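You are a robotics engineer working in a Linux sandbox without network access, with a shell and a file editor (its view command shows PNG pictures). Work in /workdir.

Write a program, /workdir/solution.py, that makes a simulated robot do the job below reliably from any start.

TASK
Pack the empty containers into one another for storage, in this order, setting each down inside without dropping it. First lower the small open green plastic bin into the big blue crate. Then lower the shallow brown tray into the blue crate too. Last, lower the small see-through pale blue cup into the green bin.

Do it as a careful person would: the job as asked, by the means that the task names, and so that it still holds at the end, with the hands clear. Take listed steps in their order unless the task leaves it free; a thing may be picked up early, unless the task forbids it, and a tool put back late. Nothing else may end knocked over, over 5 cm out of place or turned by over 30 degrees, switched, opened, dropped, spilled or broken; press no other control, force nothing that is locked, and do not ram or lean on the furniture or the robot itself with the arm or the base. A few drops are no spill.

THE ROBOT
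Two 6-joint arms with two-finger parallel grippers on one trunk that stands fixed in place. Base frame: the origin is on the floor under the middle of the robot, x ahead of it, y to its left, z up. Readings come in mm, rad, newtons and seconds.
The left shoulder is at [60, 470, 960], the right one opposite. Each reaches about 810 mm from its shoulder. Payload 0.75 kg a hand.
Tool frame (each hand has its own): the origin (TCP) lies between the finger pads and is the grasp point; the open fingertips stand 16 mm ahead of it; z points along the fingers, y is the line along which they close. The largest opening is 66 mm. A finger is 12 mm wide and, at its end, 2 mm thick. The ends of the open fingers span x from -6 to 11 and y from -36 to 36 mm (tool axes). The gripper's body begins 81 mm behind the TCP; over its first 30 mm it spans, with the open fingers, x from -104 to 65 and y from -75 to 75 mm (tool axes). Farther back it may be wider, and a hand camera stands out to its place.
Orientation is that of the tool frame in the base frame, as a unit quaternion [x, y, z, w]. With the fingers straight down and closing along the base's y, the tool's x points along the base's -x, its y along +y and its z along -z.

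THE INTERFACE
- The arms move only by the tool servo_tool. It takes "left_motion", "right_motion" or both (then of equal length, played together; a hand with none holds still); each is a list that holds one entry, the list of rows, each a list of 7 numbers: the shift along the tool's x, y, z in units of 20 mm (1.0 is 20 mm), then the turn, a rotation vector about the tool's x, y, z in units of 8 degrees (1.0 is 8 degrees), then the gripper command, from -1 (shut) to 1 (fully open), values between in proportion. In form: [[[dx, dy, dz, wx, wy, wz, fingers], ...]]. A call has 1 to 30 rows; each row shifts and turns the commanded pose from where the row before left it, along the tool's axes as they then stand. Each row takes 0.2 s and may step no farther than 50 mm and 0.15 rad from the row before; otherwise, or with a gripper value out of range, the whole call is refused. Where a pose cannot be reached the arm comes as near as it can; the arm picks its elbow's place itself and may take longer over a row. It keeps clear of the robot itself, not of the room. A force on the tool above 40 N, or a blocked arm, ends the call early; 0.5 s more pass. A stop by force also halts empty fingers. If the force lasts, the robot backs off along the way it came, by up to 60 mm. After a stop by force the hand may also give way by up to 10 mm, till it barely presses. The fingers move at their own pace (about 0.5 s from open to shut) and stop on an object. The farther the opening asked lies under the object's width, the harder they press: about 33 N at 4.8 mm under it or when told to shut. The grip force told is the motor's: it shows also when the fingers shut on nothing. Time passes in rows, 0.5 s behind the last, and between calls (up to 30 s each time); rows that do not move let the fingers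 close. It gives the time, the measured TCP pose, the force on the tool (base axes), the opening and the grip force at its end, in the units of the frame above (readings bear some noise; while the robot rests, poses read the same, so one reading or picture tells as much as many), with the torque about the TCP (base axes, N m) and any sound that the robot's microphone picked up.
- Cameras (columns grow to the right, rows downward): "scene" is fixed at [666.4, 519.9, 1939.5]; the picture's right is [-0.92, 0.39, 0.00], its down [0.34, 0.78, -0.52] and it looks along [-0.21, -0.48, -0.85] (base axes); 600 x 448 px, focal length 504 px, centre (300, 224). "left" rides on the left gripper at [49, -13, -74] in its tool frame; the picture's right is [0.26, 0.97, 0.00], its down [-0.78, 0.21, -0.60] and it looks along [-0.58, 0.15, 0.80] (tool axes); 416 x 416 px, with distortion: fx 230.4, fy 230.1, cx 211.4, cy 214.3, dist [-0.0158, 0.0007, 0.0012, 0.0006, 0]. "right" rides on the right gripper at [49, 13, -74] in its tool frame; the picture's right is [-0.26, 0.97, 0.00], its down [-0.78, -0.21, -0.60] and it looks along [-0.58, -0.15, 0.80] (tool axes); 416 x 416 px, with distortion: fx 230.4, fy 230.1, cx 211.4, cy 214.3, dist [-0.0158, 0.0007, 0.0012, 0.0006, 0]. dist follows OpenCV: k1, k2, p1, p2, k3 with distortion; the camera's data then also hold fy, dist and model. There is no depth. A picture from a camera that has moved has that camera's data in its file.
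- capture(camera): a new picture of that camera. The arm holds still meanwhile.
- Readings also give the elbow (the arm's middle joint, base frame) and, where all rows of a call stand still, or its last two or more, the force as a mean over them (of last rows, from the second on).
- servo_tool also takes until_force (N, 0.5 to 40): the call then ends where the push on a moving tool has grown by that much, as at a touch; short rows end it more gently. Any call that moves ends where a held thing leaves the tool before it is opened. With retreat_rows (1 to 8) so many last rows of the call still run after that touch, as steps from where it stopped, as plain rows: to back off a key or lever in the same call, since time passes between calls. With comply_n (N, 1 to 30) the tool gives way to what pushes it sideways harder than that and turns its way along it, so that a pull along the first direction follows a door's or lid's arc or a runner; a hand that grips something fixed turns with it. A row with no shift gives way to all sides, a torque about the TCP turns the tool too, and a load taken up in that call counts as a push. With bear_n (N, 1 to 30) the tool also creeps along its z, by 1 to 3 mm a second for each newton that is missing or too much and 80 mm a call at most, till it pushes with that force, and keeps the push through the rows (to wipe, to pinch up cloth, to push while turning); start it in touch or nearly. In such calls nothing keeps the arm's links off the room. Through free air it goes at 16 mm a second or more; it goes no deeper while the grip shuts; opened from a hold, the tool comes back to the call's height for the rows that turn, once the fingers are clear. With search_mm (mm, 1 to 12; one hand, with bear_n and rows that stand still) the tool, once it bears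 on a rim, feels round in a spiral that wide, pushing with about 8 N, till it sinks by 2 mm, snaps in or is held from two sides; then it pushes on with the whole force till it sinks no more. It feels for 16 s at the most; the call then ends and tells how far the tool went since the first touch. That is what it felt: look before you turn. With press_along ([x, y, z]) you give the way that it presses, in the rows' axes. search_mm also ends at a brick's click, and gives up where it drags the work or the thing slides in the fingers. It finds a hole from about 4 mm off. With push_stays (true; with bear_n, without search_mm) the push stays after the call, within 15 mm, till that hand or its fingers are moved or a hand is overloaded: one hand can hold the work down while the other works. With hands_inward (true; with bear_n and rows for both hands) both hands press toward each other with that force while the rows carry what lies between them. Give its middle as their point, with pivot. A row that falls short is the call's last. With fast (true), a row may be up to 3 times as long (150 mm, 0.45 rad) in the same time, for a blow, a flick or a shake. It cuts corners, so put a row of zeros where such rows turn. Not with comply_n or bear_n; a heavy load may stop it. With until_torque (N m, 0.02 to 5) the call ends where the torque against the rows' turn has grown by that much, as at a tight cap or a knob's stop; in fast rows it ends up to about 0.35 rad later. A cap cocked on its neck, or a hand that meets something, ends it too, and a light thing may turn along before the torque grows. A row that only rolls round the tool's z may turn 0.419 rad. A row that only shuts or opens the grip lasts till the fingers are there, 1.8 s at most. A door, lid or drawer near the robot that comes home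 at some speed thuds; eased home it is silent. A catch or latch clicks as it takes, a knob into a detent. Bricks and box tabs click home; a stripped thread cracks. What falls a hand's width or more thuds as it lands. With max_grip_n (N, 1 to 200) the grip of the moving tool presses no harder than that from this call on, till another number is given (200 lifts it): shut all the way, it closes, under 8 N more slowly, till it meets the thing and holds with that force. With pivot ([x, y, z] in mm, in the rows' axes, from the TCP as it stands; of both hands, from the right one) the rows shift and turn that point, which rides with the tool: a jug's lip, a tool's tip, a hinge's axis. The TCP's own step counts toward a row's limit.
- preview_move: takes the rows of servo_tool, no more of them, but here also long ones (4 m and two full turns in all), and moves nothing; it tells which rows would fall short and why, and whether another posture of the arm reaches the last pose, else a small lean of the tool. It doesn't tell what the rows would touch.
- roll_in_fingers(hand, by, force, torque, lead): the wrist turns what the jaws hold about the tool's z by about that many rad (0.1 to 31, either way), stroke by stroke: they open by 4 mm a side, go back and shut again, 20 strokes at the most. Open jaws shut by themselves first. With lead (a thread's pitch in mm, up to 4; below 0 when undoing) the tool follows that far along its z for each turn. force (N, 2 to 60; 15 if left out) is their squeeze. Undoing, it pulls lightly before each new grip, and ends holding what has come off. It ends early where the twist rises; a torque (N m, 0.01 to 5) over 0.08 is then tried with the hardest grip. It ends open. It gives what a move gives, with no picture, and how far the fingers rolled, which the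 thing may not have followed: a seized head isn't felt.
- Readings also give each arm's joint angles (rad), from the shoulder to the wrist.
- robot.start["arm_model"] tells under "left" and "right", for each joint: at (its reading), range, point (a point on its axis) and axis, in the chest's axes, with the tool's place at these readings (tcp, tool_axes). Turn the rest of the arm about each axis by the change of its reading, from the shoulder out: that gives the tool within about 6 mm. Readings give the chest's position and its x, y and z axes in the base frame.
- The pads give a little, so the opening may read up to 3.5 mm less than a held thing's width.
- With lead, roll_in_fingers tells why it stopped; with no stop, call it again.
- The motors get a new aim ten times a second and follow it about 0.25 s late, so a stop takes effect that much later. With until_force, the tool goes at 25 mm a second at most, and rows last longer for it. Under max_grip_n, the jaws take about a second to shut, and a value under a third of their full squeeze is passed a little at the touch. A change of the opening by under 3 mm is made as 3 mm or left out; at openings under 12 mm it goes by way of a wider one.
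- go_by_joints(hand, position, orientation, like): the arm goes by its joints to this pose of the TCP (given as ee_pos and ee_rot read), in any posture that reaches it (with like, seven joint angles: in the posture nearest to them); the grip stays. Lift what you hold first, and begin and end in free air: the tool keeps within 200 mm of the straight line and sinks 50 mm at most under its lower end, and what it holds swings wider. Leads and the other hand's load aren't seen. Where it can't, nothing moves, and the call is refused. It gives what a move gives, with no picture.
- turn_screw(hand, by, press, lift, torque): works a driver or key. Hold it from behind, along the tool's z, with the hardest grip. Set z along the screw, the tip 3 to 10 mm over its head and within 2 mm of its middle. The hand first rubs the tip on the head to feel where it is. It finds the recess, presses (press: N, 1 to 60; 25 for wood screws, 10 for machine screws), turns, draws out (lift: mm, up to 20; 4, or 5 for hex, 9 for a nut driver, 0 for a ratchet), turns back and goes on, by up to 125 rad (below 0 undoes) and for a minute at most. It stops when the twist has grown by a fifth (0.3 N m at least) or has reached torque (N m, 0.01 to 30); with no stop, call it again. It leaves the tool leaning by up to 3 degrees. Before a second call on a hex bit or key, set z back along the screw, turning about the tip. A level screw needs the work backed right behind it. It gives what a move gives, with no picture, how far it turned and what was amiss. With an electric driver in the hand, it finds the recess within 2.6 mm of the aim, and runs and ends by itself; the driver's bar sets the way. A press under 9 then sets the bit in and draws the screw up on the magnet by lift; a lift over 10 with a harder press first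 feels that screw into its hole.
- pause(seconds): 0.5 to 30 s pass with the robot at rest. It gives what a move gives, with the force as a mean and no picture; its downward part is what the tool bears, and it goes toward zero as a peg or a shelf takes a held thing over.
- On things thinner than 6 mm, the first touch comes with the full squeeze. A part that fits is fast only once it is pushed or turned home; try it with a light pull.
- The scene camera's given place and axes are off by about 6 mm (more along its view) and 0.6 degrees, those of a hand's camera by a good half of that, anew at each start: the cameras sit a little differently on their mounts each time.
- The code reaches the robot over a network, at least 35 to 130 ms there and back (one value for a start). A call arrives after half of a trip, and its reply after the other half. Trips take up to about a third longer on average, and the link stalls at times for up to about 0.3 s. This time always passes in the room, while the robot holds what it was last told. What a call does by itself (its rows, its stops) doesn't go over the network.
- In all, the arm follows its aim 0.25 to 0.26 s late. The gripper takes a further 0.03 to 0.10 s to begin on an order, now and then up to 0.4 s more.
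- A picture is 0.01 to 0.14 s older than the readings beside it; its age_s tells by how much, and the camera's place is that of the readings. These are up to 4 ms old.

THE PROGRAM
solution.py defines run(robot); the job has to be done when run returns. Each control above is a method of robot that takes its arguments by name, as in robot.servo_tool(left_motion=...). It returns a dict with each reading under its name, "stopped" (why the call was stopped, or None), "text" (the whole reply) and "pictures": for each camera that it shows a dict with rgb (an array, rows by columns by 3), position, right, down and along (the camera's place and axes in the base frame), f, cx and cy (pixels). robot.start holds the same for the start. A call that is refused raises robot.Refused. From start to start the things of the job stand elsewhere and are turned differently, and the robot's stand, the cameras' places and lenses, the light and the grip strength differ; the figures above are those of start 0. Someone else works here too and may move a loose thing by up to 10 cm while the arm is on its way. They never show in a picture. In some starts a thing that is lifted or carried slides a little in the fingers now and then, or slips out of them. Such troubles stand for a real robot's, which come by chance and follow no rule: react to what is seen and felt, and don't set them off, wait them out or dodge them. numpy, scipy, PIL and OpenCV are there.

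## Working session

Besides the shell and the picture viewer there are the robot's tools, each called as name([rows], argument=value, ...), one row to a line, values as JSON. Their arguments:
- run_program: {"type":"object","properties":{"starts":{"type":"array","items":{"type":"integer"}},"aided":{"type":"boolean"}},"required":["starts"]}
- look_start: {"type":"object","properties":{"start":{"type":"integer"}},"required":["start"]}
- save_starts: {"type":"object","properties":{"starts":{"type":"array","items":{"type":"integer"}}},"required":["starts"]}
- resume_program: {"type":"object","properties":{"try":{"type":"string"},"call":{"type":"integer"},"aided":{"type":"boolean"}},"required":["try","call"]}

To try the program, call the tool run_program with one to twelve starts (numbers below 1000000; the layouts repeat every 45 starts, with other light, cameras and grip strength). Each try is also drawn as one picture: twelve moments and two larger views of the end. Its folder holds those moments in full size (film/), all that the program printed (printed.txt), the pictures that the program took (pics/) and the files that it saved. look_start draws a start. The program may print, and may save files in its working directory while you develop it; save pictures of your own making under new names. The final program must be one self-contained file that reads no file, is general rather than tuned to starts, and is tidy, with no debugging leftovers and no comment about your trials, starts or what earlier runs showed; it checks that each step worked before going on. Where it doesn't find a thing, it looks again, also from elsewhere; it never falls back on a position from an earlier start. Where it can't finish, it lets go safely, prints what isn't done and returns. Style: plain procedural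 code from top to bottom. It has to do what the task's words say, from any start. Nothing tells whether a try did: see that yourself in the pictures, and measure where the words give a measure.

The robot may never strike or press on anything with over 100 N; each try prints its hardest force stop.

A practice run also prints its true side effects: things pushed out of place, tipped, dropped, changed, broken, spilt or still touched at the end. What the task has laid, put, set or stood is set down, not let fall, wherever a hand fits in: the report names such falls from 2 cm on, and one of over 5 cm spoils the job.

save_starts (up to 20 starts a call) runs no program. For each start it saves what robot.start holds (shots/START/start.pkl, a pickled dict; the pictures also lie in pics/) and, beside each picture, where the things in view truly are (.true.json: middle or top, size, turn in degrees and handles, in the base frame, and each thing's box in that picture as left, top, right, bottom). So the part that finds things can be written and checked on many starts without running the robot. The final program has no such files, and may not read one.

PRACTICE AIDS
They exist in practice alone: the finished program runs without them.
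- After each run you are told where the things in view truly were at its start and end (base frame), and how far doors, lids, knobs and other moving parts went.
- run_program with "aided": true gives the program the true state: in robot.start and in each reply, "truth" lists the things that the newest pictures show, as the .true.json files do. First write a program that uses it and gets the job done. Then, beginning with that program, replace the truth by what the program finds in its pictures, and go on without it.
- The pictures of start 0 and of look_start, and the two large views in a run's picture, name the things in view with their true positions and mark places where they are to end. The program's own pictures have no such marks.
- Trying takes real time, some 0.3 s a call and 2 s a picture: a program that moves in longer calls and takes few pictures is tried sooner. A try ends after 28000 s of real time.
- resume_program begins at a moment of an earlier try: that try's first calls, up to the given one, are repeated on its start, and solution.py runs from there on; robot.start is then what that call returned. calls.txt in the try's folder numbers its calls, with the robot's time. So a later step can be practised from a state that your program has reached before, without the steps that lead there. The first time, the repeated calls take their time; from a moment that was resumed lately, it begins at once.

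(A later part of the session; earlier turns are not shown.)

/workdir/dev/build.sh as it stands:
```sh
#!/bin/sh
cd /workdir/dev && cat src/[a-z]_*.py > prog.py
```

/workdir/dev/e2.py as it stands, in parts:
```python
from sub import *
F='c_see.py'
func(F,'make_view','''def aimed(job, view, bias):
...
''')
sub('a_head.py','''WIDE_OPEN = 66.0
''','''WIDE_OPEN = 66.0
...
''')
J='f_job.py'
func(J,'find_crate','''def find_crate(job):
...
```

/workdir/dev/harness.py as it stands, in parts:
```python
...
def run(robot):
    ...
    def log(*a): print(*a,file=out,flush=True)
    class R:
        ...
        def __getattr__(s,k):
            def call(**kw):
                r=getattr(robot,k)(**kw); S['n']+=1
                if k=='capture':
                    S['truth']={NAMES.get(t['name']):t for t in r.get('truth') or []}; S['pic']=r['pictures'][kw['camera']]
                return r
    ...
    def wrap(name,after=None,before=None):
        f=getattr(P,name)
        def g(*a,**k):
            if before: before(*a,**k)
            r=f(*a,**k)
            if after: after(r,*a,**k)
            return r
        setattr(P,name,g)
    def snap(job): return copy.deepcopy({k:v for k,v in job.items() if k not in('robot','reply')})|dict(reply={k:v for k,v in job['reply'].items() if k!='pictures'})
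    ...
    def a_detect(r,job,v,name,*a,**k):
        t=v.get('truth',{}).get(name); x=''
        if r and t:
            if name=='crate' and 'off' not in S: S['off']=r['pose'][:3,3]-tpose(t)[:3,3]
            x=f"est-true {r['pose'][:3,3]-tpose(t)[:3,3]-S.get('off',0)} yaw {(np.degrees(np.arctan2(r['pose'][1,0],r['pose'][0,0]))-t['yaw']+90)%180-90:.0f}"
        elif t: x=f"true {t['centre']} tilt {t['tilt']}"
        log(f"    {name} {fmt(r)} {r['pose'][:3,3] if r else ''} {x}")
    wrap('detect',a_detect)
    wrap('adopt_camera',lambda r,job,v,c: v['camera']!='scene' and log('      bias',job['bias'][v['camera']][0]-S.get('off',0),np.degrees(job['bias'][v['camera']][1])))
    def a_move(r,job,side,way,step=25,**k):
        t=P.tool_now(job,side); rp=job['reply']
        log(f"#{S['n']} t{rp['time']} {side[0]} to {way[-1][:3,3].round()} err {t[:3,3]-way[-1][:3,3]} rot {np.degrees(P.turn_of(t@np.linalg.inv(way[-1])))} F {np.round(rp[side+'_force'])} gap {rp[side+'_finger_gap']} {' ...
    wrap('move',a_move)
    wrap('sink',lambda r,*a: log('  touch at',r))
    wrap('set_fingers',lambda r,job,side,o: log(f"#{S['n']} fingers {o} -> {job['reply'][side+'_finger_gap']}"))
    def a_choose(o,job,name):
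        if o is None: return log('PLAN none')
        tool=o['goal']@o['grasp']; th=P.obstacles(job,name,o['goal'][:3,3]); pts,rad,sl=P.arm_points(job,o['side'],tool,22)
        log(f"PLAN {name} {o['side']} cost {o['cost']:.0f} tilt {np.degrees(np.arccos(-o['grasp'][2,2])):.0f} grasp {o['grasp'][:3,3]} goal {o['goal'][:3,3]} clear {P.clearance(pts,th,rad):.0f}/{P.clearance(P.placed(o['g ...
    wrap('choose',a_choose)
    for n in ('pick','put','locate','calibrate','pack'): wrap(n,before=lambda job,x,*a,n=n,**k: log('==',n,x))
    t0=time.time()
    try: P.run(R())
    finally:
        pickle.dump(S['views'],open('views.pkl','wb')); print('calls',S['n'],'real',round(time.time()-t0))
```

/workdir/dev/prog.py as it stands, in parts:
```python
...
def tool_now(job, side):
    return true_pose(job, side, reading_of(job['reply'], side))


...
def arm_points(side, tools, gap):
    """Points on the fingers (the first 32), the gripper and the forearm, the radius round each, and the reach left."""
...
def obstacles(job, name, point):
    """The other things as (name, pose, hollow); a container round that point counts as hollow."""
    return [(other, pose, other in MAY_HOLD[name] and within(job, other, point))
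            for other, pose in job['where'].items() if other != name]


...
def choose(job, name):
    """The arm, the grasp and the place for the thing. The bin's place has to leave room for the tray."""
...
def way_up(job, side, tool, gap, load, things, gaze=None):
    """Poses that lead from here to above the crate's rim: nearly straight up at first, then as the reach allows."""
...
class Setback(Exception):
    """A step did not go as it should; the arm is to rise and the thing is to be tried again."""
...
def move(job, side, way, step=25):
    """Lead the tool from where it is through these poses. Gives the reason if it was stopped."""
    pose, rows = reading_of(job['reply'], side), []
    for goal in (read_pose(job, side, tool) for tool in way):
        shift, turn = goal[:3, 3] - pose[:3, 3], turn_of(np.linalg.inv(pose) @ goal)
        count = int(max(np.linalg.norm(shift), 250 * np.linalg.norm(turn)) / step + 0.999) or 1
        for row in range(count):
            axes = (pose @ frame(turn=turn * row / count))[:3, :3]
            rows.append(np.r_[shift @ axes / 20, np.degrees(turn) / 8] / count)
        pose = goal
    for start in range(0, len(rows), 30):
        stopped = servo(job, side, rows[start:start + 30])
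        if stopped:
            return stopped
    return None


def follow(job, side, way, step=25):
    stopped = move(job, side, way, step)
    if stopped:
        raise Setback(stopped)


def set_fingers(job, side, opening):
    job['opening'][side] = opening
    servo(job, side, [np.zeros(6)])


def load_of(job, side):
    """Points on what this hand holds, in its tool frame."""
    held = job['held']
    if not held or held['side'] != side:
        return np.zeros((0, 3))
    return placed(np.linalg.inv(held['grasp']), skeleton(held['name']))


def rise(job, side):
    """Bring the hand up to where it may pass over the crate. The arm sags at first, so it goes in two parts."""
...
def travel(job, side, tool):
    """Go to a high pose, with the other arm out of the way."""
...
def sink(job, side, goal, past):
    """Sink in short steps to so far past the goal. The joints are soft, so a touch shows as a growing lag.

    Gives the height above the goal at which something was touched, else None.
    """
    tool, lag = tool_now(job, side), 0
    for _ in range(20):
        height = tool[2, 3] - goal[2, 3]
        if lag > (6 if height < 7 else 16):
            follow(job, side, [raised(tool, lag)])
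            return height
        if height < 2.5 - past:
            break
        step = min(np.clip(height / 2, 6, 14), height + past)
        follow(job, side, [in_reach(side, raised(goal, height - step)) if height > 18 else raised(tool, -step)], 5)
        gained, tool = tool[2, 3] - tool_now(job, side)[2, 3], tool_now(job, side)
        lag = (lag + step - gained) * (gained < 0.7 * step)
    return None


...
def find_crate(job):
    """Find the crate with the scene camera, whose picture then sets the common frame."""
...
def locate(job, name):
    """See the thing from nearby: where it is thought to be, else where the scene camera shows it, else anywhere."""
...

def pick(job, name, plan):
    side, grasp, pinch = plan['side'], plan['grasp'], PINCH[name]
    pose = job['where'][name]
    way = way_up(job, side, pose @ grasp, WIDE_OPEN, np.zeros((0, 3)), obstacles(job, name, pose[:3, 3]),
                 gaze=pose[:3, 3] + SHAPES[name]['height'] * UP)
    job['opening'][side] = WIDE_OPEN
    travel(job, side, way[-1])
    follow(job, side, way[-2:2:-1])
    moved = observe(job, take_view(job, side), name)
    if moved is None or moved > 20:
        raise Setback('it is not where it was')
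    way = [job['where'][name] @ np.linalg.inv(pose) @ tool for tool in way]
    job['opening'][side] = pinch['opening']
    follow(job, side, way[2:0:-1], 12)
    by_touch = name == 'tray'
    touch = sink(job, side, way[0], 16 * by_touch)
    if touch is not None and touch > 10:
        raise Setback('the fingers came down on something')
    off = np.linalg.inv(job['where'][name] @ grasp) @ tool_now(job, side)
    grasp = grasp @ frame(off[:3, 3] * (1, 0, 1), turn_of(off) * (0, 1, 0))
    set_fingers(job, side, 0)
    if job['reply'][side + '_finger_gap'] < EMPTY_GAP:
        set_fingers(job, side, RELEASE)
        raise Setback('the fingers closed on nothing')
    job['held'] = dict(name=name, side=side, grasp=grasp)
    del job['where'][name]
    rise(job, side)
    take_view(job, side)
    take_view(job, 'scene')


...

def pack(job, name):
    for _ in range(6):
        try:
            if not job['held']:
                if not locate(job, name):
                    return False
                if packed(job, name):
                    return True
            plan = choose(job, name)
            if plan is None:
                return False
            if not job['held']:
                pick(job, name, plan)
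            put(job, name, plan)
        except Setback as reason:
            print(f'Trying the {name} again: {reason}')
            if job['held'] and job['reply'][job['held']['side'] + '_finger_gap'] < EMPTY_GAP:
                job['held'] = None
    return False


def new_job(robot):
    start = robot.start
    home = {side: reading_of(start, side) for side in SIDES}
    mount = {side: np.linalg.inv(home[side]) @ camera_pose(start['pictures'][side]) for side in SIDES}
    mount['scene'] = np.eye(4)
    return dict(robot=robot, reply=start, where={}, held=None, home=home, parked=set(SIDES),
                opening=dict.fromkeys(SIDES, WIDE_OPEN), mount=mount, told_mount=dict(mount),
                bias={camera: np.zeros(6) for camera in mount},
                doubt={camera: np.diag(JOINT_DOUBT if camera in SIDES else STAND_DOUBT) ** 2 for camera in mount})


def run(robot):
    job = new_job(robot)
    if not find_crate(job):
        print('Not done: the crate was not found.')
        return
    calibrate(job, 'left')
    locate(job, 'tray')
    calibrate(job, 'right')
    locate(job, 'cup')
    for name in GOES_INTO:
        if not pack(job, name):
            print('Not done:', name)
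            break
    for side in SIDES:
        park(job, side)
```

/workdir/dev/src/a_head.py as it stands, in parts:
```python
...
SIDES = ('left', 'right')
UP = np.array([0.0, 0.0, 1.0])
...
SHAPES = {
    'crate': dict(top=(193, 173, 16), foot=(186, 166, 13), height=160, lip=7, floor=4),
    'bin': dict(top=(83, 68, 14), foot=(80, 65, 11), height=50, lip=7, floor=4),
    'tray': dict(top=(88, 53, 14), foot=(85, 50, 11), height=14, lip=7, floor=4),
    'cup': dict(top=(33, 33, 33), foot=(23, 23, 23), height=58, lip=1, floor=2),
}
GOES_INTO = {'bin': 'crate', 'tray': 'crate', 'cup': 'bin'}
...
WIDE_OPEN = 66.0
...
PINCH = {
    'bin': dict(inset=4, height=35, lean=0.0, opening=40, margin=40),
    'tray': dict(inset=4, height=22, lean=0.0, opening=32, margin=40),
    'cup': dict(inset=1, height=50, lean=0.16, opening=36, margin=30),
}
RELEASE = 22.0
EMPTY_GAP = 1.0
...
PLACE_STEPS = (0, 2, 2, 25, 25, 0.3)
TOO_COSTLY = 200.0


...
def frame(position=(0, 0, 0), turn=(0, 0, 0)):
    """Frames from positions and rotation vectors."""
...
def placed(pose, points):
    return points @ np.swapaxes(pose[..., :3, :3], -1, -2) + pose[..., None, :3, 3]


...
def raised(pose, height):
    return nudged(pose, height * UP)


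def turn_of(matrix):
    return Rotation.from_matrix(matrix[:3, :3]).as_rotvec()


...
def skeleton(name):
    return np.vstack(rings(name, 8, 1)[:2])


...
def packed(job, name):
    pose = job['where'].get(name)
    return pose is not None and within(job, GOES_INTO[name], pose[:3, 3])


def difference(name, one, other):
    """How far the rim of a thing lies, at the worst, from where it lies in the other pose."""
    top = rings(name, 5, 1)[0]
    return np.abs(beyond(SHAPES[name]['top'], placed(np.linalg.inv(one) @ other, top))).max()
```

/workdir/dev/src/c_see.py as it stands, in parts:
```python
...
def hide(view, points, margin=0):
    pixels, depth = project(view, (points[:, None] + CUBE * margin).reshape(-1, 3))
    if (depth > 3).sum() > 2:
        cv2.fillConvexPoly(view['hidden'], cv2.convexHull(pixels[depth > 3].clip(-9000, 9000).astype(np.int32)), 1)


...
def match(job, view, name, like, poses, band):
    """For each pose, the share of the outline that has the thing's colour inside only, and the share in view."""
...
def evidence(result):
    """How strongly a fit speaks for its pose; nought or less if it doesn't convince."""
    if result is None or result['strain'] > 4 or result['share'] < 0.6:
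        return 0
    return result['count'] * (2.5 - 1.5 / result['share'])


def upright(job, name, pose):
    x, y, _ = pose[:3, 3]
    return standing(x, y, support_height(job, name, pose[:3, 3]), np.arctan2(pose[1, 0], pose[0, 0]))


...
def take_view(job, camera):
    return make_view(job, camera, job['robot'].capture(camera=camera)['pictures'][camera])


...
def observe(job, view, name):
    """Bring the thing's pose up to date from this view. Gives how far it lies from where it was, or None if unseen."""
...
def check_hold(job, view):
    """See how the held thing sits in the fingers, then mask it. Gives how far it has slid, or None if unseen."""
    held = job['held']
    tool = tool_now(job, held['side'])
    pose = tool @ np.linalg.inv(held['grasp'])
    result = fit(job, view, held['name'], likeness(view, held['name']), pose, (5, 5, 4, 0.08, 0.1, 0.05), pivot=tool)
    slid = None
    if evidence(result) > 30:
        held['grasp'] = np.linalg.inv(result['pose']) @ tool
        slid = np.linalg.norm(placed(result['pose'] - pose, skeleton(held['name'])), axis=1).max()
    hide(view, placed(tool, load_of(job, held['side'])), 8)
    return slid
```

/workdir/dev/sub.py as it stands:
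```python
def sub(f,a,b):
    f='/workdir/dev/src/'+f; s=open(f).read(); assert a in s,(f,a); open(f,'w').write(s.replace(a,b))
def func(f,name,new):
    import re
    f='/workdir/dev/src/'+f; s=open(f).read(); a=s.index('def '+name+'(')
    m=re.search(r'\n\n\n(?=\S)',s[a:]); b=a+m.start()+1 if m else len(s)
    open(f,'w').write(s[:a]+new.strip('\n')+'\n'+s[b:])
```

View /workdir/dev/v.png

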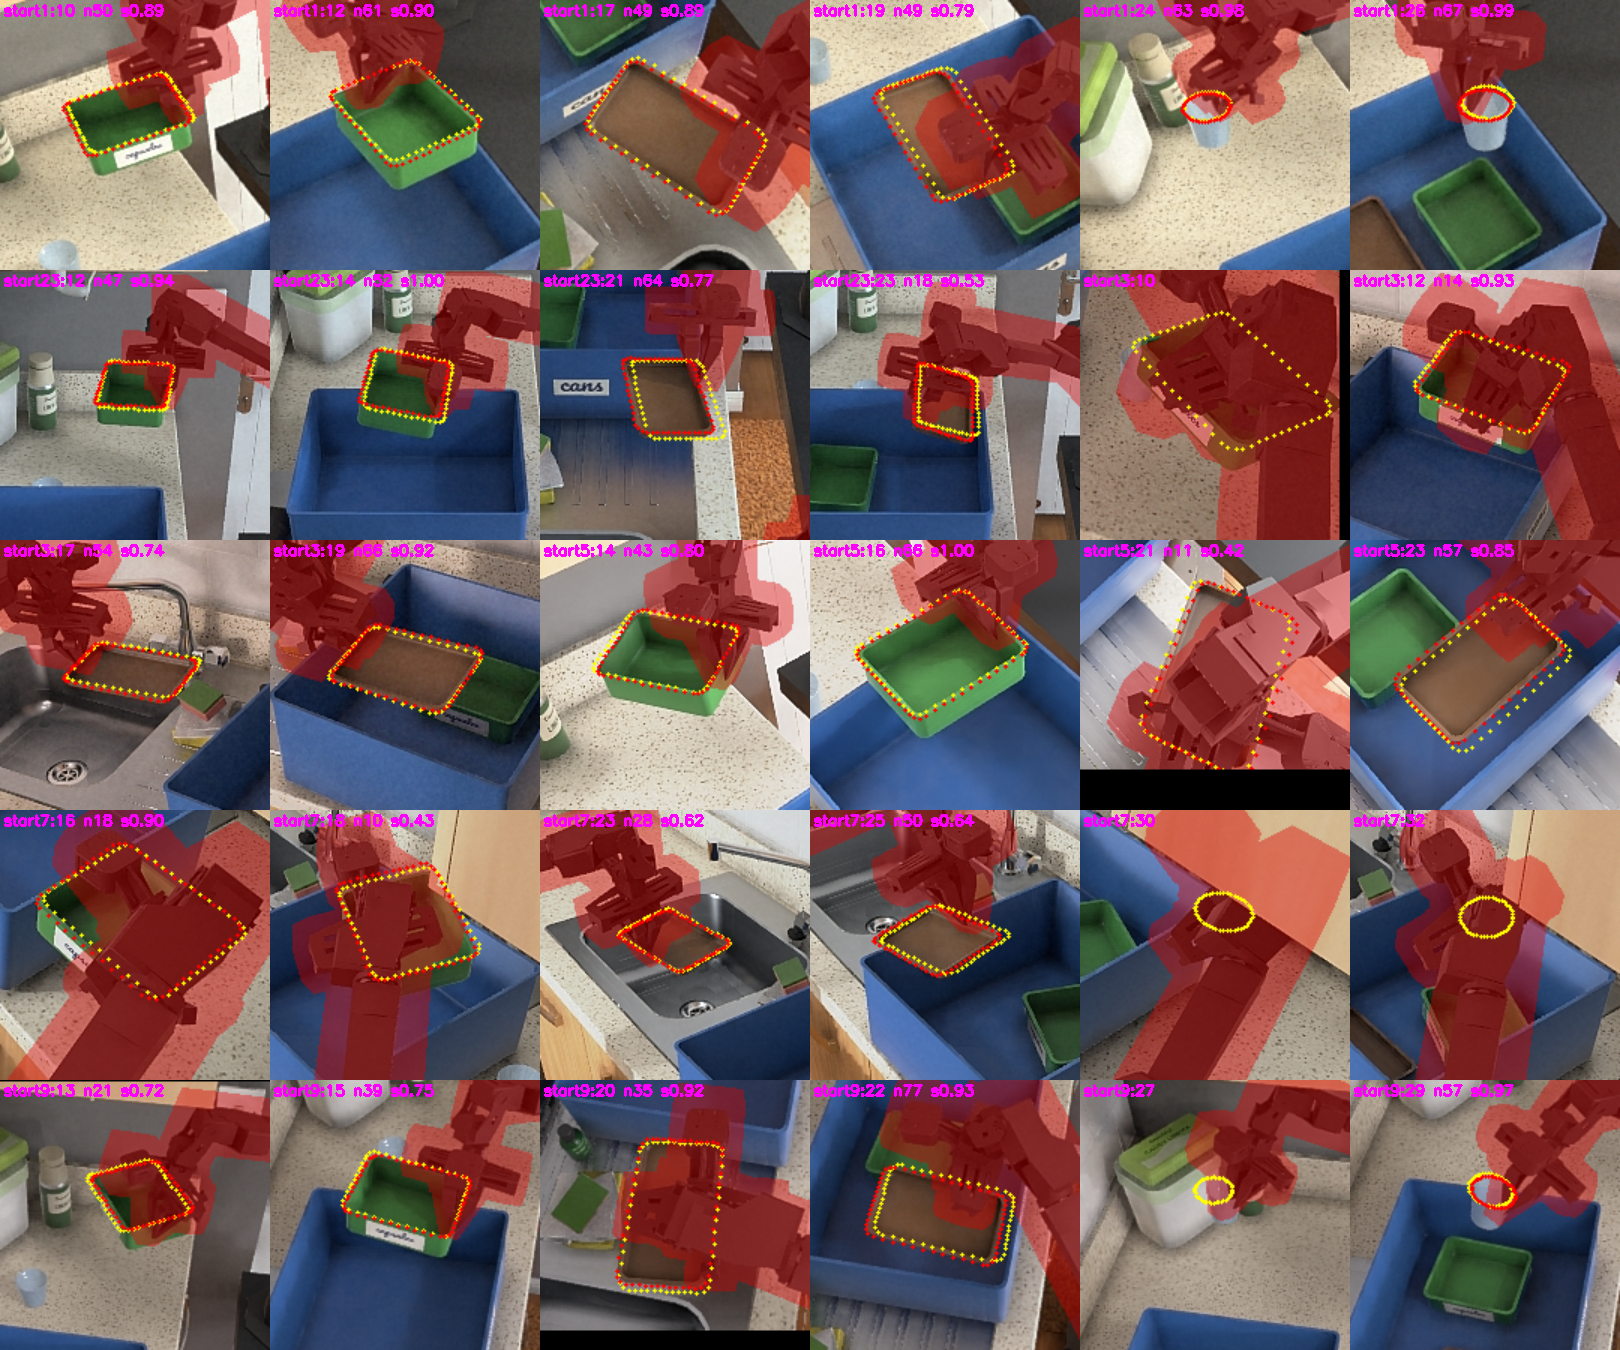

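```bash
cd /workdir/dev; cat > e3.py <<'E'
from sub import *
J='f_job.py'
sub('c_see.py',"""    if evidence(result) > 30:
        held['grasp']""","""    if evidence(result) > 22:
        held['grasp']""")
sub('c_see.py','''    """See how the held thing sits in the fingers, then mask it. Gives how far it has slid, or None if unseen."""''','''    """See how the held thing sits in the fingers. Gives how far it has slid, or None if it is hidden."""''')
s=open('src/c_see.py').read(); a=s.index('    slid = None')
s=s[:a]+'''    if evidence(result) < 22:
        return None
    held['grasp'] = np.linalg.inv(result['pose']) @ tool
    return np.linalg.norm(placed(result['pose'] - pose, skeleton(held['name'])), axis=1).max()
'''
open('src/c_see.py','w').write(s)
sub('e_move.py','''            follow(job, side, [raised(tool, lag)])
            return height''','''            follow(job, side, [raised(tool, min(lag, 12))])
            if tool_now(job, side)[2, 3] > tool[2, 3] + 4:
                follow(job, side, [tool], 5)
            return height''')
sub('e_move.py','''    if stopped:
        raise Setback(stopped)''','''    if stopped:
        if job['held'] and job['reply'][job['held']['side'] + '_finger_gap'] < EMPTY_GAP:
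            let_go(job)
        raise Setback(stopped)''')
sub('e_move.py','''def load_of(job, side):''','''def let_go(job):
    """Open the hand; what it held is now to be looked for under it."""
    held, job['held'] = job['held'], None
    job['where'][held['name']] = upright(job, held['name'], tool_now(job, held['side']) @ np.linalg.inv(held['grasp']))
    set_fingers(job, held['side'], RELEASE)


def load_of(job, side):''')
func(J,'pick','''def pick(job, name, plan):
    side, grasp, pose = plan['side'], plan['grasp'], job['where'][name]
    way = way_up(job, side, pose @ grasp, WIDE_OPEN, np.zeros((0, 3)), obstacles(job, name, pose[:3, 3]),
                 gaze=pose[:3, 3] + SHAPES[name]['height'] * UP)
    way = np.linalg.inv(pose) @ way
    job['opening'][side] = WIDE_OPEN
    travel(job, side, pose @ way[-1])
    for part, step in ((way[-2:2:-1], 25), (way[2:0:-1], 12)):
        follow(job, side, job['where'][name] @ part, step)
        moved = observe(job, take_view(job, side), name)
        if moved is None and name not in job['missed']:
            job['missed'].add(name)
            raise Setback('it does not show where it was')
        if difference(name, pose, job['where'][name]) > 20:
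            raise Setback('it is not where it was')
    pose = job['where'][name]
    job['opening'][side] = PINCH[name]['opening']
    follow(job, side, [pose @ way[1]], 12)
    touch = sink(job, side, pose @ grasp, 16 * (name == 'tray'))
    if touch is not None and touch > 10:
        raise Setback('the fingers came down on something')
    off = np.linalg.inv(pose @ grasp) @ tool_now(job, side)
    set_fingers(job, side, 0)
    if job['reply'][side + '_finger_gap'] < EMPTY_GAP:
        set_fingers(job, side, RELEASE)
        raise Setback('the fingers closed on nothing')
    job['held'] = dict(name=name, side=side, origin=job['where'].pop(name),
                       grasp=grasp @ frame(off[:3, 3] * (1, 0, 1), turn_of(off) * (0, 1, 0)))
    rise(job, side)
''')
func(J,'put','''def check_place(job, camera, name, goal):
    """Look whether the containers round the goal still stand where they did."""
    side, view = job['held']['side'], take_view(job, camera)
    slid = check_hold(job, view) if camera == 'scene' else None
    hide(view, placed(tool_now(job, side), load_of(job, side)), 8 if camera == 'scene' else 3)
    for other in ('crate', 'bin'):
        if other in job['where'] and (camera == 'scene' or other == GOES_INTO[name] == 'bin'):
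            if (observe(job, view, other) or 0) > 10:
                raise Setback(f'the {other} is not where it was')
    return slid


def put(job, goal):
    """Carry the held thing to the goal, lower it till it touches, and let go."""
    name, side = job['held']['name'], job['held']['side']

    def way_down():
        return way_up(job, side, goal @ job['held']['grasp'], RELEASE, load_of(job, side),
                      obstacles(job, name, goal[:3, 3]))

    travel(job, side, way_down()[-1])
    if (check_place(job, 'scene', name, goal) or 0) > 20:
        raise Setback('it has slid in the fingers')
    way = way_down()
    follow(job, side, way[-1:4:-1], 16)
    follow(job, side, way[4:2:-1], 12)
    check_place(job, side, name, goal)
    follow(job, side, way[2:0:-1], 12)
    touch = sink(job, side, way[0], 30)
    if touch is not None and touch > 18:
        raise Setback('it came down on something')
    let_go(job)
    rise(job, side)
''')
func(J,'pack','''def pack(job, name):
    """Put the thing into its container, and see that it stands there."""
    if not job['held']:
        if not locate(job, name):
            return False
        if packed(job, name):
            return True
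    plan = choose(job, name)
    if plan is None:
        return False
    if not job['held']:
        pick(job, name, plan)
    put(job, plan['goal'])
    if not (locate(job, name) and packed(job, name)):
        raise Setback('it is not seen in its container')
    return True


def persist(step, job, *arguments):
    """Try a step till it comes through without a setback. Gives its answer, or False after too many."""
    for _ in range(TRIES):
        try:
            return step(job, *arguments)
        except Setback as reason:
            print(f'Setback in {step.__name__}: {reason}')
    return False
''')
sub(J,"parked=set(SIDES),","parked=set(SIDES), missed=set(),")
func(J,'run','''def run(robot):
    job = new_job(robot)
    to_do = list(GOES_INTO)
    if find_crate(job):
        for side, name in (('left', 'tray'), ('right', 'cup')):
            persist(calibrate, job, side)
            persist(locate, job, name)
        while to_do and persist(pack, job, to_do[0]):
            to_do.pop(0)
    if job['held']:
        persist(put, job, job['held']['origin'])
    for side in SIDES:
        persist(park, job, side)
    for name in to_do:
        print(f'Not done: the {name} is not in the {GOES_INTO[name]}.')
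''')
sub('a_head.py','TOO_COSTLY = 200.0','TOO_COSTLY = 200.0\nTRIES = 7')
E
python3 e3.py; ./build.sh
python3 - <<'E'
s=open('/workdir/dev/harness.py').read()
a=s.index("    wrap('adopt_camera'"); b=s.index("    def a_move")
s=s[:a]+"""    wrap('find_mount',lambda r,job,vs: log('  mount',(np.linalg.inv(job['told_mount'][vs[0]['camera']])@job['mount'][vs[0]['camera']])[:3,3]))
    wrap('calibrate',lambda r,job,side: log('  calibrated',r,np.degrees(job['bias'][side])))
    def a_hold(r,job,v):
        h=job['held']; t=v['truth'].get(h['name'])
        if t and r is not None:
            e=P.tool_now(job,h['side'])@np.linalg.inv(h['grasp']); c=P.placed(e,P.SHAPES[h['name']]['height']/2*P.UP[None])[0]
            log(f"  slid {r:.0f} now {c-t['centre']-S.get('off',0)} tilt {np.degrees(np.arccos(e[2,2])):.0f}")
    wrap('check_hold',a_hold)
"""+s[b:]
s=s.replace("P.arm_points(job,","P.arm_points(").replace("for n in ('pick','put','locate'","for n in ('pick','locate'")
s=s.replace("    t0=time.time()","    wrap('put',before=lambda job,g: log('== put',job['held']['name']))\n    P.print=lambda *a: (log('SAY',*a),print(*[str(x)[:130] for x in a]))\n    t0=time.time()")
s=s.replace("        setattr(P,name,g)","        g.__name__=name; setattr(P,name,g)")
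s=s.replace("S['pic']=r['pictures'][kw['camera']]","S['pic']=r['pictures'][kw['camera']]; S['keys']=list(r)")
s=s.replace("pickle.dump(","log(S.get('keys')); pickle.dump(")
open('/workdir/dev/harness.py','w').write(s)
E
cat devsol.py; cp devsol.py ../solution.py; python3 -m pyflakes prog.py 2>&1 | head
cat > sm.py <<'E'
import sys,glob,re
for d in sorted(glob.glob(f'/workdir/runs/{sys.argv[1]}_*'),key=lambda d:int(d.split('start')[-1])):
    out=[d.split('_')[-1]]; ctx=''; cam=''
    for l in open(d+'/dev.txt'):
        l=re.sub(' +',' ',l.strip()).replace('[ ','[').replace(' ]',']')
        if l.startswith('=='): ctx=l[3:]
        if m:=re.match(r'#\d+ view(\d+) (\w)',l): cam=m[2]+m[1]
        if m:=re.match(r'PLAN (\w+) (\w)\w+ cost (\d+) tilt (\d+).*clear (.*)',l): out.append(f'\n  {m[1]} {m[2]} c{m[3]} t{m[4]} {m[5]}:')
        elif l.startswith('PLAN'): out.append(l)
        elif m:=re.match(r'touch at (-?\d+)',l): out.append(f'T{m[1]}')
        elif l.startswith('touch at') and ctx.startswith('put'): out.append('T-none')
        elif m:=re.search(r'fingers 0 -> (.*)',l): out.append('g'+m[1])
        elif m:=re.search(r'scene held exp-true \[(.*)\] tilt (.*)',l): out.append('H('+','.join(f'{float(x):.0f}' for x in m[1].split())+' '+m[2]+')')
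        elif m:=re.match(r'slid (\d+) now \[(.*)\] tilt (.*)',l): out.append('>('+','.join(f'{float(x):.0f}' for x in m[2].split())+' '+m[3]+')')
        elif l.startswith('SAY'): out.append('!!'+l[4:110].replace('Setback in ',''))
        elif l.startswith('calibrated False'): out.append('NOCAL')
        elif (m:=re.match(r'(\w+) None',l)) and cam[0]!='s' and ctx.endswith(m[1]): out.append(f'?{m[1]}@{cam}')
        elif (m:=re.match(r'(\w+) n(\d+) s([\d.]+)',l)) and ctx.startswith('pick'): out.append(f'{m[2]}/{m[3][-3:] if m[3][0]=="0" else "1"}')
    print(' '.join(out))
E
```

```text
import sys
sys.path.insert(0, '/workdir/dev')
from harness import run
python3.13: No module named pyflakes
```

run_program(starts=[2,3,5,23], aided=true)

```text
start 2: the program crashed; ended at 0 s after 1 calls; force stops 0; side effects: none; picture: runs/010_start2/film.png
truly, at the start (base frame, mm): capsule box middle [447.0, -314.0, 935.0], turned -158.0 degrees; can box middle [568.0, 82.0, 994.0], turned 5.0 degrees; finds tray middle [540.0, 380.0, 921.0], turned 6.0 degrees; dosing cup middle [606.0, -196.0, 939.0], turned -124.0 degrees; freshener button middle [668.0, -572.0, 1079.0], slid to -0.0 (shut 0.0, open 4.0); air freshener middle [668.0, -572.0, 989.0], turned -125.0 degrees; scouring sponge middle [678.0, 399.0, 987.0]; sponge middle [675.0, 390.0, 928.0]; dish cloth middle [691.0, 399.0, 953.0], its own corners [[690.0, 447.0, 946.0], [684.0, 441.0, 947.0], [619.0, 426.0, 941.0], [635.0, 431.0, 950.0]], 38% lying open
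truly, at the end (base frame, mm): capsule box middle [447.0, -314.0, 935.0], turned -158.0 degrees; can box middle [568.0, 82.0, 994.0], turned 5.0 degrees; finds tray middle [540.0, 380.0, 921.0], turned 6.0 degrees; dosing cup middle [606.0, -196.0, 939.0], turned -124.0 degrees; freshener button middle [668.0, -572.0, 1079.0], slid to -0.0 (shut 0.0, open 4.0); air freshener middle [668.0, -572.0, 989.0], turned -125.0 degrees; scouring sponge middle [678.0, 399.0, 987.0]; sponge middle [675.0, 390.0, 928.0]; dish cloth middle [691.0, 399.0, 953.0], its own corners [[690.0, 447.0, 946.0], [684.0, 441.0, 947.0], [619.0, 426.0, 941.0], [635.0, 431.0, 950.0]], 38% lying open
truly, parts that move: freshener button slides from 0 (shut) to 4 (open) mm: -0 at the start, -0 to -0 on the way, -0 at the end
calls 1 real 6
Traceback (most recent call last):
  File "/workdir/dev/harness.py", line 68, in run
    try: P.run(R())
         ~~~~~^^^^^
  File "/workdir/dev/prog.py", line 1065, in run
    persist(calibrate, job, side)
    ~~~~~~~^^^^^^^^^^^^^^^^^^^^^^
  File "/workdir/dev/prog.py", line 1043, in persist
    return step(job, *arguments)
  File "/workdir/dev/harness.py", line 23, in g
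    r=f(*a,**k)
  File "/workdir/dev/harness.py", line 23, in g
    r=f(*a,**k)
  File "/workdir/dev/prog.py", line 917, in calibrate
    views = [look_at(job, side, middle, height=1190.0, slant=slant) for slant in slants]
             ~~~~~~~^^^^^^^^^^^^^^^^^^^^^^^^^^^^^^^^^^^^^^^^^^^^^^^
  File "/workdir/dev/prog.py", line 895, in look_at
    travel(job, side, look_pose(side, point, **how)[0])
                      ~~~~~~~~~^^^^^^^^^^^^^^^^^^^^
  File "/workdir/dev/prog.py", line 885, in look_pose
    eye = (tools @ job['mount'][side])[:, :3, 3]
                   ^^^
NameError: name 'job' is not defined

start 3: the program crashed; ended at 0 s after 1 calls; force stops 0; side effects: none; picture: runs/010_start3/film.png
truly, at the start (base frame, mm): capsule box middle [381.0, -437.0, 935.0], turned -133.0 degrees; can box middle [495.0, -56.0, 994.0], turned -5.0 degrees; finds tray middle [481.0, 274.0, 921.0], turned 94.0 degrees; dosing cup middle [573.0, -345.0, 939.0], turned 13.0 degrees; freshener button middle [618.0, -722.0, 1079.0], slid to -0.0 (shut 0.0, open 4.0); scouring sponge middle [628.0, 249.0, 987.0]; tap spout middle [731.0, 436.0, 1105.0], turned to -37.0 degrees (shut -37.0, open 20.0); air freshener middle [618.0, -722.0, 989.0], turned -125.0 degrees
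truly, at the end (base frame, mm): capsule box middle [381.0, -437.0, 935.0], turned -133.0 degrees; can box middle [495.0, -56.0, 994.0], turned -5.0 degrees; finds tray middle [481.0, 274.0, 921.0], turned 94.0 degrees; dosing cup middle [573.0, -345.0, 939.0], turned 13.0 degrees; freshener button middle [618.0, -722.0, 1079.0], slid to -0.0 (shut 0.0, open 4.0); scouring sponge middle [628.0, 249.0, 987.0]; tap spout middle [731.0, 436.0, 1105.0], turned to -37.0 degrees (shut -37.0, open 20.0); air freshener middle [618.0, -722.0, 989.0], turned -125.0 degrees
truly, parts that move: freshener button slides from 0 (shut) to 4 (open) mm: -0 at the start, -0 to -0 on the way, -0 at the end; tap spout turns from -37 (shut) to 20 (open) degrees: -37 at the start, -37 to -37 on the way, -37 at the end
calls 1 real 6
Traceback (most recent call last):
  File "/workdir/dev/harness.py", line 68, in run
    try: P.run(R())
         ~~~~~^^^^^
  File "/workdir/dev/prog.py", line 1065, in run
    persist(calibrate, job, side)
    ~~~~~~~^^^^^^^^^^^^^^^^^^^^^^
  File "/workdir/dev/prog.py", line 1043, in persist
    return step(job, *arguments)
  File "/workdir/dev/harness.py", line 23, in g
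    r=f(*a,**k)
  File "/workdir/dev/harness.py", line 23, in g
    r=f(*a,**k)
  File "/workdir/dev/prog.py", line 917, in calibrate
    views = [look_at(job, side, middle, height=1190.0, slant=slant) for slant in slants]
             ~~~~~~~^^^^^^^^^^^^^^^^^^^^^^^^^^^^^^^^^^^^^^^^^^^^^^^
  File "/workdir/dev/prog.py", line 895, in look_at
    travel(job, side, look_pose(side, point, **how)[0])
                      ~~~~~~~~~^^^^^^^^^^^^^^^^^^^^
  File "/workdir/dev/prog.py", line 885, in look_pose
    eye = (tools @ job['mount'][side])[:, :3, 3]
                   ^^^
NameError: name 'job' is not defined

start 5: the program crashed; ended at 0 s after 1 calls; force stops 0; side effects: none; picture: runs/010_start5/film.png
truly, at the start (base frame, mm): capsule box middle [379.0, -336.0, 935.0], turned -56.0 degrees; can box middle [488.0, 47.0, 994.0], turned 92.0 degrees; finds tray middle [476.0, 317.0, 921.0], turned -156.0 degrees; dosing cup middle [592.0, -275.0, 939.0], turned -22.0 degrees; freshener button middle [618.0, -622.0, 1079.0], slid to -0.0 (shut 0.0, open 4.0); scouring sponge middle [628.0, 349.0, 987.0]; air freshener middle [618.0, -622.0, 989.0], turned -125.0 degrees; dish cloth middle [641.0, 349.0, 953.0], its own corners [[640.0, 397.0, 946.0], [634.0, 391.0, 947.0], [569.0, 376.0, 941.0], [585.0, 381.0, 950.0]], 38% lying open; sponge middle [625.0, 340.0, 928.0]; tap spout middle [731.0, 536.0, 1105.0], turned to -37.0 degrees (shut -37.0, open 20.0)
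truly, at the end (base frame, mm): capsule box middle [379.0, -336.0, 935.0], turned -56.0 degrees; can box middle [488.0, 47.0, 994.0], turned 92.0 degrees; finds tray middle [476.0, 317.0, 921.0], turned -156.0 degrees; dosing cup middle [592.0, -275.0, 939.0], turned -22.0 degrees; freshener button middle [618.0, -622.0, 1079.0], slid to -0.0 (shut 0.0, open 4.0); scouring sponge middle [628.0, 349.0, 987.0]; air freshener middle [618.0, -622.0, 989.0], turned -125.0 degrees; dish cloth middle [641.0, 349.0, 953.0], its own corners [[640.0, 397.0, 946.0], [634.0, 391.0, 947.0], [569.0, 376.0, 941.0], [585.0, 381.0, 950.0]], 38% lying open; sponge middle [625.0, 340.0, 928.0]; tap spout middle [731.0, 536.0, 1105.0], turned to -37.0 degrees (shut -37.0, open 20.0)
truly, parts that move: freshener button slides from 0 (shut) to 4 (open) mm: -0 at the start, -0 to -0 on the way, -0 at the end; tap spout turns from -37 (shut) to 20 (open) degrees: -37 at the start, -37 to -37 on the way, -37 at the end
calls 1 real 5
Traceback (most recent call last):
  File "/workdir/dev/harness.py", line 68, in run
    try: P.run(R())
         ~~~~~^^^^^
  File "/workdir/dev/prog.py", line 1065, in run
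    persist(calibrate, job, side)
    ~~~~~~~^^^^^^^^^^^^^^^^^^^^^^
  File "/workdir/dev/prog.py", line 1043, in persist
    return step(job, *arguments)
  File "/workdir/dev/harness.py", line 23, in g
    r=f(*a,**k)
  File "/workdir/dev/harness.py", line 23, in g
    r=f(*a,**k)
  File "/workdir/dev/prog.py", line 917, in calibrate
    views = [look_at(job, side, middle, height=1190.0, slant=slant) for slant in slants]
             ~~~~~~~^^^^^^^^^^^^^^^^^^^^^^^^^^^^^^^^^^^^^^^^^^^^^^^
  File "/workdir/dev/prog.py", line 895, in look_at
    travel(job, side, look_pose(side, point, **how)[0])
                      ~~~~~~~~~^^^^^^^^^^^^^^^^^^^^
  File "/workdir/dev/prog.py", line 885, in look_pose
    eye = (tools @ job['mount'][side])[:, :3, 3]
                   ^^^
NameError: name 'job' is not defined

start 23: the program crashed; ended at 0 s after 1 calls; force stops 0; side effects: none; picture: runs/010_start23/film.png
truly, at the start (base frame, mm): capsule box middle [411.0, -661.0, 935.0], turned 83.0 degrees; can box middle [550.0, -257.0, 994.0], turned -179.0 degrees; finds tray middle [498.0, 60.0, 921.0], turned -81.0 degrees; dosing cup middle [586.0, -582.0, 939.0], turned -38.0 degrees
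truly, at the end (base frame, mm): capsule box middle [411.0, -661.0, 935.0], turned 83.0 degrees; can box middle [550.0, -257.0, 994.0], turned -179.0 degrees; finds tray middle [498.0, 60.0, 921.0], turned -81.0 degrees; dosing cup middle [586.0, -582.0, 939.0], turned -38.0 degrees
calls 1 real 6
Traceback (most recent call last):
  File "/workdir/dev/harness.py", line 68, in run
    try: P.run(R())
         ~~~~~^^^^^
  File "/workdir/dev/prog.py", line 1065, in run
    persist(calibrate, job, side)
    ~~~~~~~^^^^^^^^^^^^^^^^^^^^^^
  File "/workdir/dev/prog.py", line 1043, in persist
    return step(job, *arguments)
  File "/workdir/dev/harness.py", line 23, in g
    r=f(*a,**k)
  File "/workdir/dev/harness.py", line 23, in g
    r=f(*a,**k)
  File "/workdir/dev/prog.py", line 917, in calibrate
    views = [look_at(job, side, middle, height=1190.0, slant=slant) for slant in slants]
             ~~~~~~~^^^^^^^^^^^^^^^^^^^^^^^^^^^^^^^^^^^^^^^^^^^^^^^
  File "/workdir/dev/prog.py", line 895, in look_at
    travel(job, side, look_pose(side, point, **how)[0])
                      ~~~~~~~~~^^^^^^^^^^^^^^^^^^^^
  File "/workdir/dev/prog.py", line 885, in look_pose
    eye = (tools @ job['mount'][side])[:, :3, 3]
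                   ^^^
NameError: name 'job' is not defined
```

```bash
cd /workdir/dev; sed -i 's/look_pose(side, /look_pose(job, side, /' src/f_job.py; cat > lint.py <<'E'
import ast,builtins,sys,dis,types,inspect
src=open('/workdir/dev/prog.py').read(); import prog
used=set()
def walk(c):
    for i in dis.get_instructions(c):
        if i.opname in('LOAD_GLOBAL','LOAD_NAME'):
            used.add(i.argval)
            if not hasattr(prog,i.argval) and not hasattr(builtins,i.argval): print('undefined',i.argval,c.co_name)
    for k in c.co_consts:
        if isinstance(k,types.CodeType): walk(k)
walk(compile(src,'p','exec'))
for n in vars(prog):
    if not n.startswith('__') and n not in used and n!='run': print('unused',n)
t=ast.parse(src)
for f in ast.walk(t):
    if isinstance(f,ast.FunctionDef):
        loads={n.id for n in ast.walk(f) if isinstance(n,ast.Name) and isinstance(n.ctx,ast.Load)}
        for n in {a.arg for a in f.args.args}|{n.id for n in ast.walk(f) if isinstance(n,ast.Name) and isinstance(n.ctx,ast.Store)}:
            if n not in loads and n!='_': print('unused local',n,f.name)
    if isinstance(f,ast.Call) and isinstance(f.func,ast.Name) and inspect.isfunction(getattr(prog,f.func.id,None)) and not any(isinstance(a,ast.Starred) for a in f.args) and all(k.arg for k in f.keywords):
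        try: inspect.signature(getattr(prog,f.func.id)).bind(*f.args,**{k.arg:0 for k in f.keywords})
        except TypeError as e: print('call',f.func.id,f.lineno,e)
for i,l in enumerate(src.split('\n')):
    if len(l)>120: print('long',i+1,l[:50])
E
echo 'python3 lint.py' >> build.sh; ./build.sh
```

```text
unused local goal check_place
```

run_program(starts=[2], aided=true)

```text
start 2: the program ran to its end; ended at 197 s after 135 calls; force stops 0; side effects: none; picture: runs/011_start2/film.png
truly, at the start (base frame, mm): capsule box middle [447.0, -314.0, 935.0], turned -158.0 degrees; can box middle [568.0, 82.0, 994.0], turned 5.0 degrees; finds tray middle [540.0, 380.0, 921.0], turned 6.0 degrees; dosing cup middle [606.0, -196.0, 939.0], turned -124.0 degrees; freshener button middle [668.0, -572.0, 1079.0], slid to -0.0 (shut 0.0, open 4.0); air freshener middle [668.0, -572.0, 989.0], turned -125.0 degrees; scouring sponge middle [678.0, 399.0, 987.0]; sponge middle [675.0, 390.0, 928.0]; dish cloth middle [691.0, 399.0, 953.0], its own corners [[690.0, 447.0, 946.0], [684.0, 441.0, 947.0], [619.0, 426.0, 941.0], [635.0, 431.0, 950.0]], 38% lying open
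truly, at the end (base frame, mm): capsule box middle [554.0, 9.0, 943.0], turned -176.0 degrees; can box middle [569.0, 82.0, 994.0], turned 5.0 degrees; finds tray middle [613.0, 165.0, 925.0], turned 10.0 degrees; dosing cup middle [545.0, -3.0, 951.0], turned -110.0 degrees; freshener button middle [668.0, -572.0, 1079.0], slid to -0.0 (shut 0.0, open 4.0); air freshener middle [668.0, -572.0, 989.0], turned -125.0 degrees; scouring sponge middle [682.0, 401.0, 990.0]
truly, parts that move: freshener button slides from 0 (shut) to 4 (open) mm: -0 at the start, -0 to -0 on the way, -0 at the end; tap spout turns from -37 (shut) to 20 (open) degrees: -37 at the start, -37 to -37 on the way, -37 at the end; cold tap turns from 0 (shut) to 90 (open) degrees: 0 at the start, 0 to 0 on the way, 0 at the end; hot tap turns from 0 (shut) to 90 (open) degrees: -0 at the start, -0 to -0 on the way, -0 at the end; boiler spur switch turns from -10 (shut) to 10 (open) degrees: 10 at the start, 10 to 10 on the way, 10 at the end; room light switch turns from -10 (shut) to 10 (open) degrees: 10 at the start, 10 to 10 on the way, 10 at the end
Setback in pack: it does not show where it was
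calls 135 real 471
```

```bash
cd /workdir/dev; python3 sm.py 011; tail -1 ../runs/011_start2/dev.txt; grep -n -A32 "== pick tray" ../runs/011_start2/dev.txt | head -75 | sed -E 's/ rot \[[^]]*\]//; s/ +/ /g' | cut -c1-130
```

```text
start2 
  bin r c52 t30 5/25: 31/.79 23/.96 g2.1 H(-7,0,2 37/37) >(-8,1,1 37) T3 
  tray l c7 t15 25/26: 47/.98 25/.96 T-4 g2.1 H(-2,2,0 11/11) >(-1,1,2 12) T-2 
  cup r c19 t31 16/29: 60/.87 ?cup@r27 !!pack: it does not show where it was 
  cup r c19 t31 16/29: 60/.82 ?cup@r30 g6.3 H(-2,3,3 22/24) >(-1,4,5 25) T-1
['stopped', 'text', 'taken', 'truth', 'pictures']
96:== pick tray
97-#58 t87.2 l to [ 456. 391. 1118.] err [ 4.8 -1.6 -9.1] F [20. -3. 10.] gap 66.1 
98-#59 t89.2 l to [ 460. 363. 1018.] err [-0.4 2.2 5.7] F [12. -1. 5.] gap 66.1 
99-#60 view20 left 
100- tray n47 s0.98 st0.2 ev46 [540.6 383.8 911.4] est-true [-2.2 2.7 -0.3] yaw 0
101-#61 t91.1 l to [459. 360. 968.] err [-1. -0.5 8.5] F [2. 2. 7.] gap 66.1 
102-#62 view21 left 
103- tray n25 s0.96 st0.2 ev24 [539.3 385.6 912. ] est-true [-3.5 4.5 0.3] yaw 1
104-#63 t92.5 l to [457. 361. 969.] err [ 0.1 -2.8 -0.6] F [-0. -1. 4.] gap 31.8 
105-#64 t93.6 l to [458. 361. 954.] err [-0.4 0.4 0.4] F [ 2. -2. 7.] gap 31.8 
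106-#65 t94.8 l to [458. 361. 944.] err [ 0.5 1. -0.3] F [ 3. -1. 6.] gap 31.8 
107-#66 t95.8 l to [458. 362. 938.] err [ 0.1 0.4 -0. ] F [3. 1. 6.] gap 31.8 
108-#67 t96.8 l to [458. 362. 932.] err [-0.4 -0.1 0.4] F [ 3. -0. 6.] gap 31.8 
109-#68 t97.7 l to [458. 362. 926.] err [ 1.8 -0.5 3.6] F [ 6. 0. 16.] gap 31.5 
110-#69 t98.7 l to [460. 361. 924.] err [ 1.3 -0.7 5.7] F [ 5. -0. 22.] gap 31.1 
111-#70 t99.5 l to [461. 361. 939.] err [-1.1 -0.1 -8.6] F [-7. 1. 4.] gap 32.5 
112- touch at -4.232483371966623
113-#71 fingers 0 -> 2.1
114-#72 t102.1 l to [459. 361. 966.] err [ -4. 0.9 -20.1] F [-2. 1. -9.] gap 1.8 
115-#73 t105.4 l to [ 459. 361. 1120.] err [-2.8 1.8 10.2] F [-12. 3. -12.] gap 1.8 
116-== put tray
117-#74 t109.6 l to [ 480. 135. 1125.] err [-1.5 0.3 2.9] F [-19. 14. -15.] gap 1.8 
118-#75 view22 scene held exp-true [-2. 1.5 0.5] tilt 11/11
119- slid 3 now [-1.3 1.3 1.5] tilt 12
120- crate n71 s1.00 st0.3 ev71 [570.6 83.5 911.9] est-true [-1.2 0.4 0.2] yaw -0
121- bin None true [554.0, 9.0, 943.0] tilt 0
122-#76 t112.2 l to [ 514. 137. 1074.] err [ 0.9 -3.4 1.3] F [-20. 14. -12.] gap 1.8 
123-#77 t114.0 l to [ 526. 136. 1022.] err [ 0.9 -1.3 4.1] F [ 4. -4. 6.] gap 1.8 
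124-#78 view23 left held exp-true [-1.2 2.3 0.1] tilt 3/2
125-#79 t115.8 l to [532. 136. 969.] err [-0.5 1.4 0.5] F [ 4. -3. 7.] gap 1.8 
126-#80 t117.0 l to [534. 137. 956.] err [ 0.5 -0.9 0.8] F [ 4. -4. 6.] gap 1.8 
127-#81 t118.3 l to [534. 137. 945.] err [-0.4 0.5 -6.2] F [ 8. -7. 5.] gap 1.8 
128-#82 t119.2 l to [533. 138. 933.] err [ 1. -0.2 0.9] F [10. -7. 6.] gap 1.8 
```

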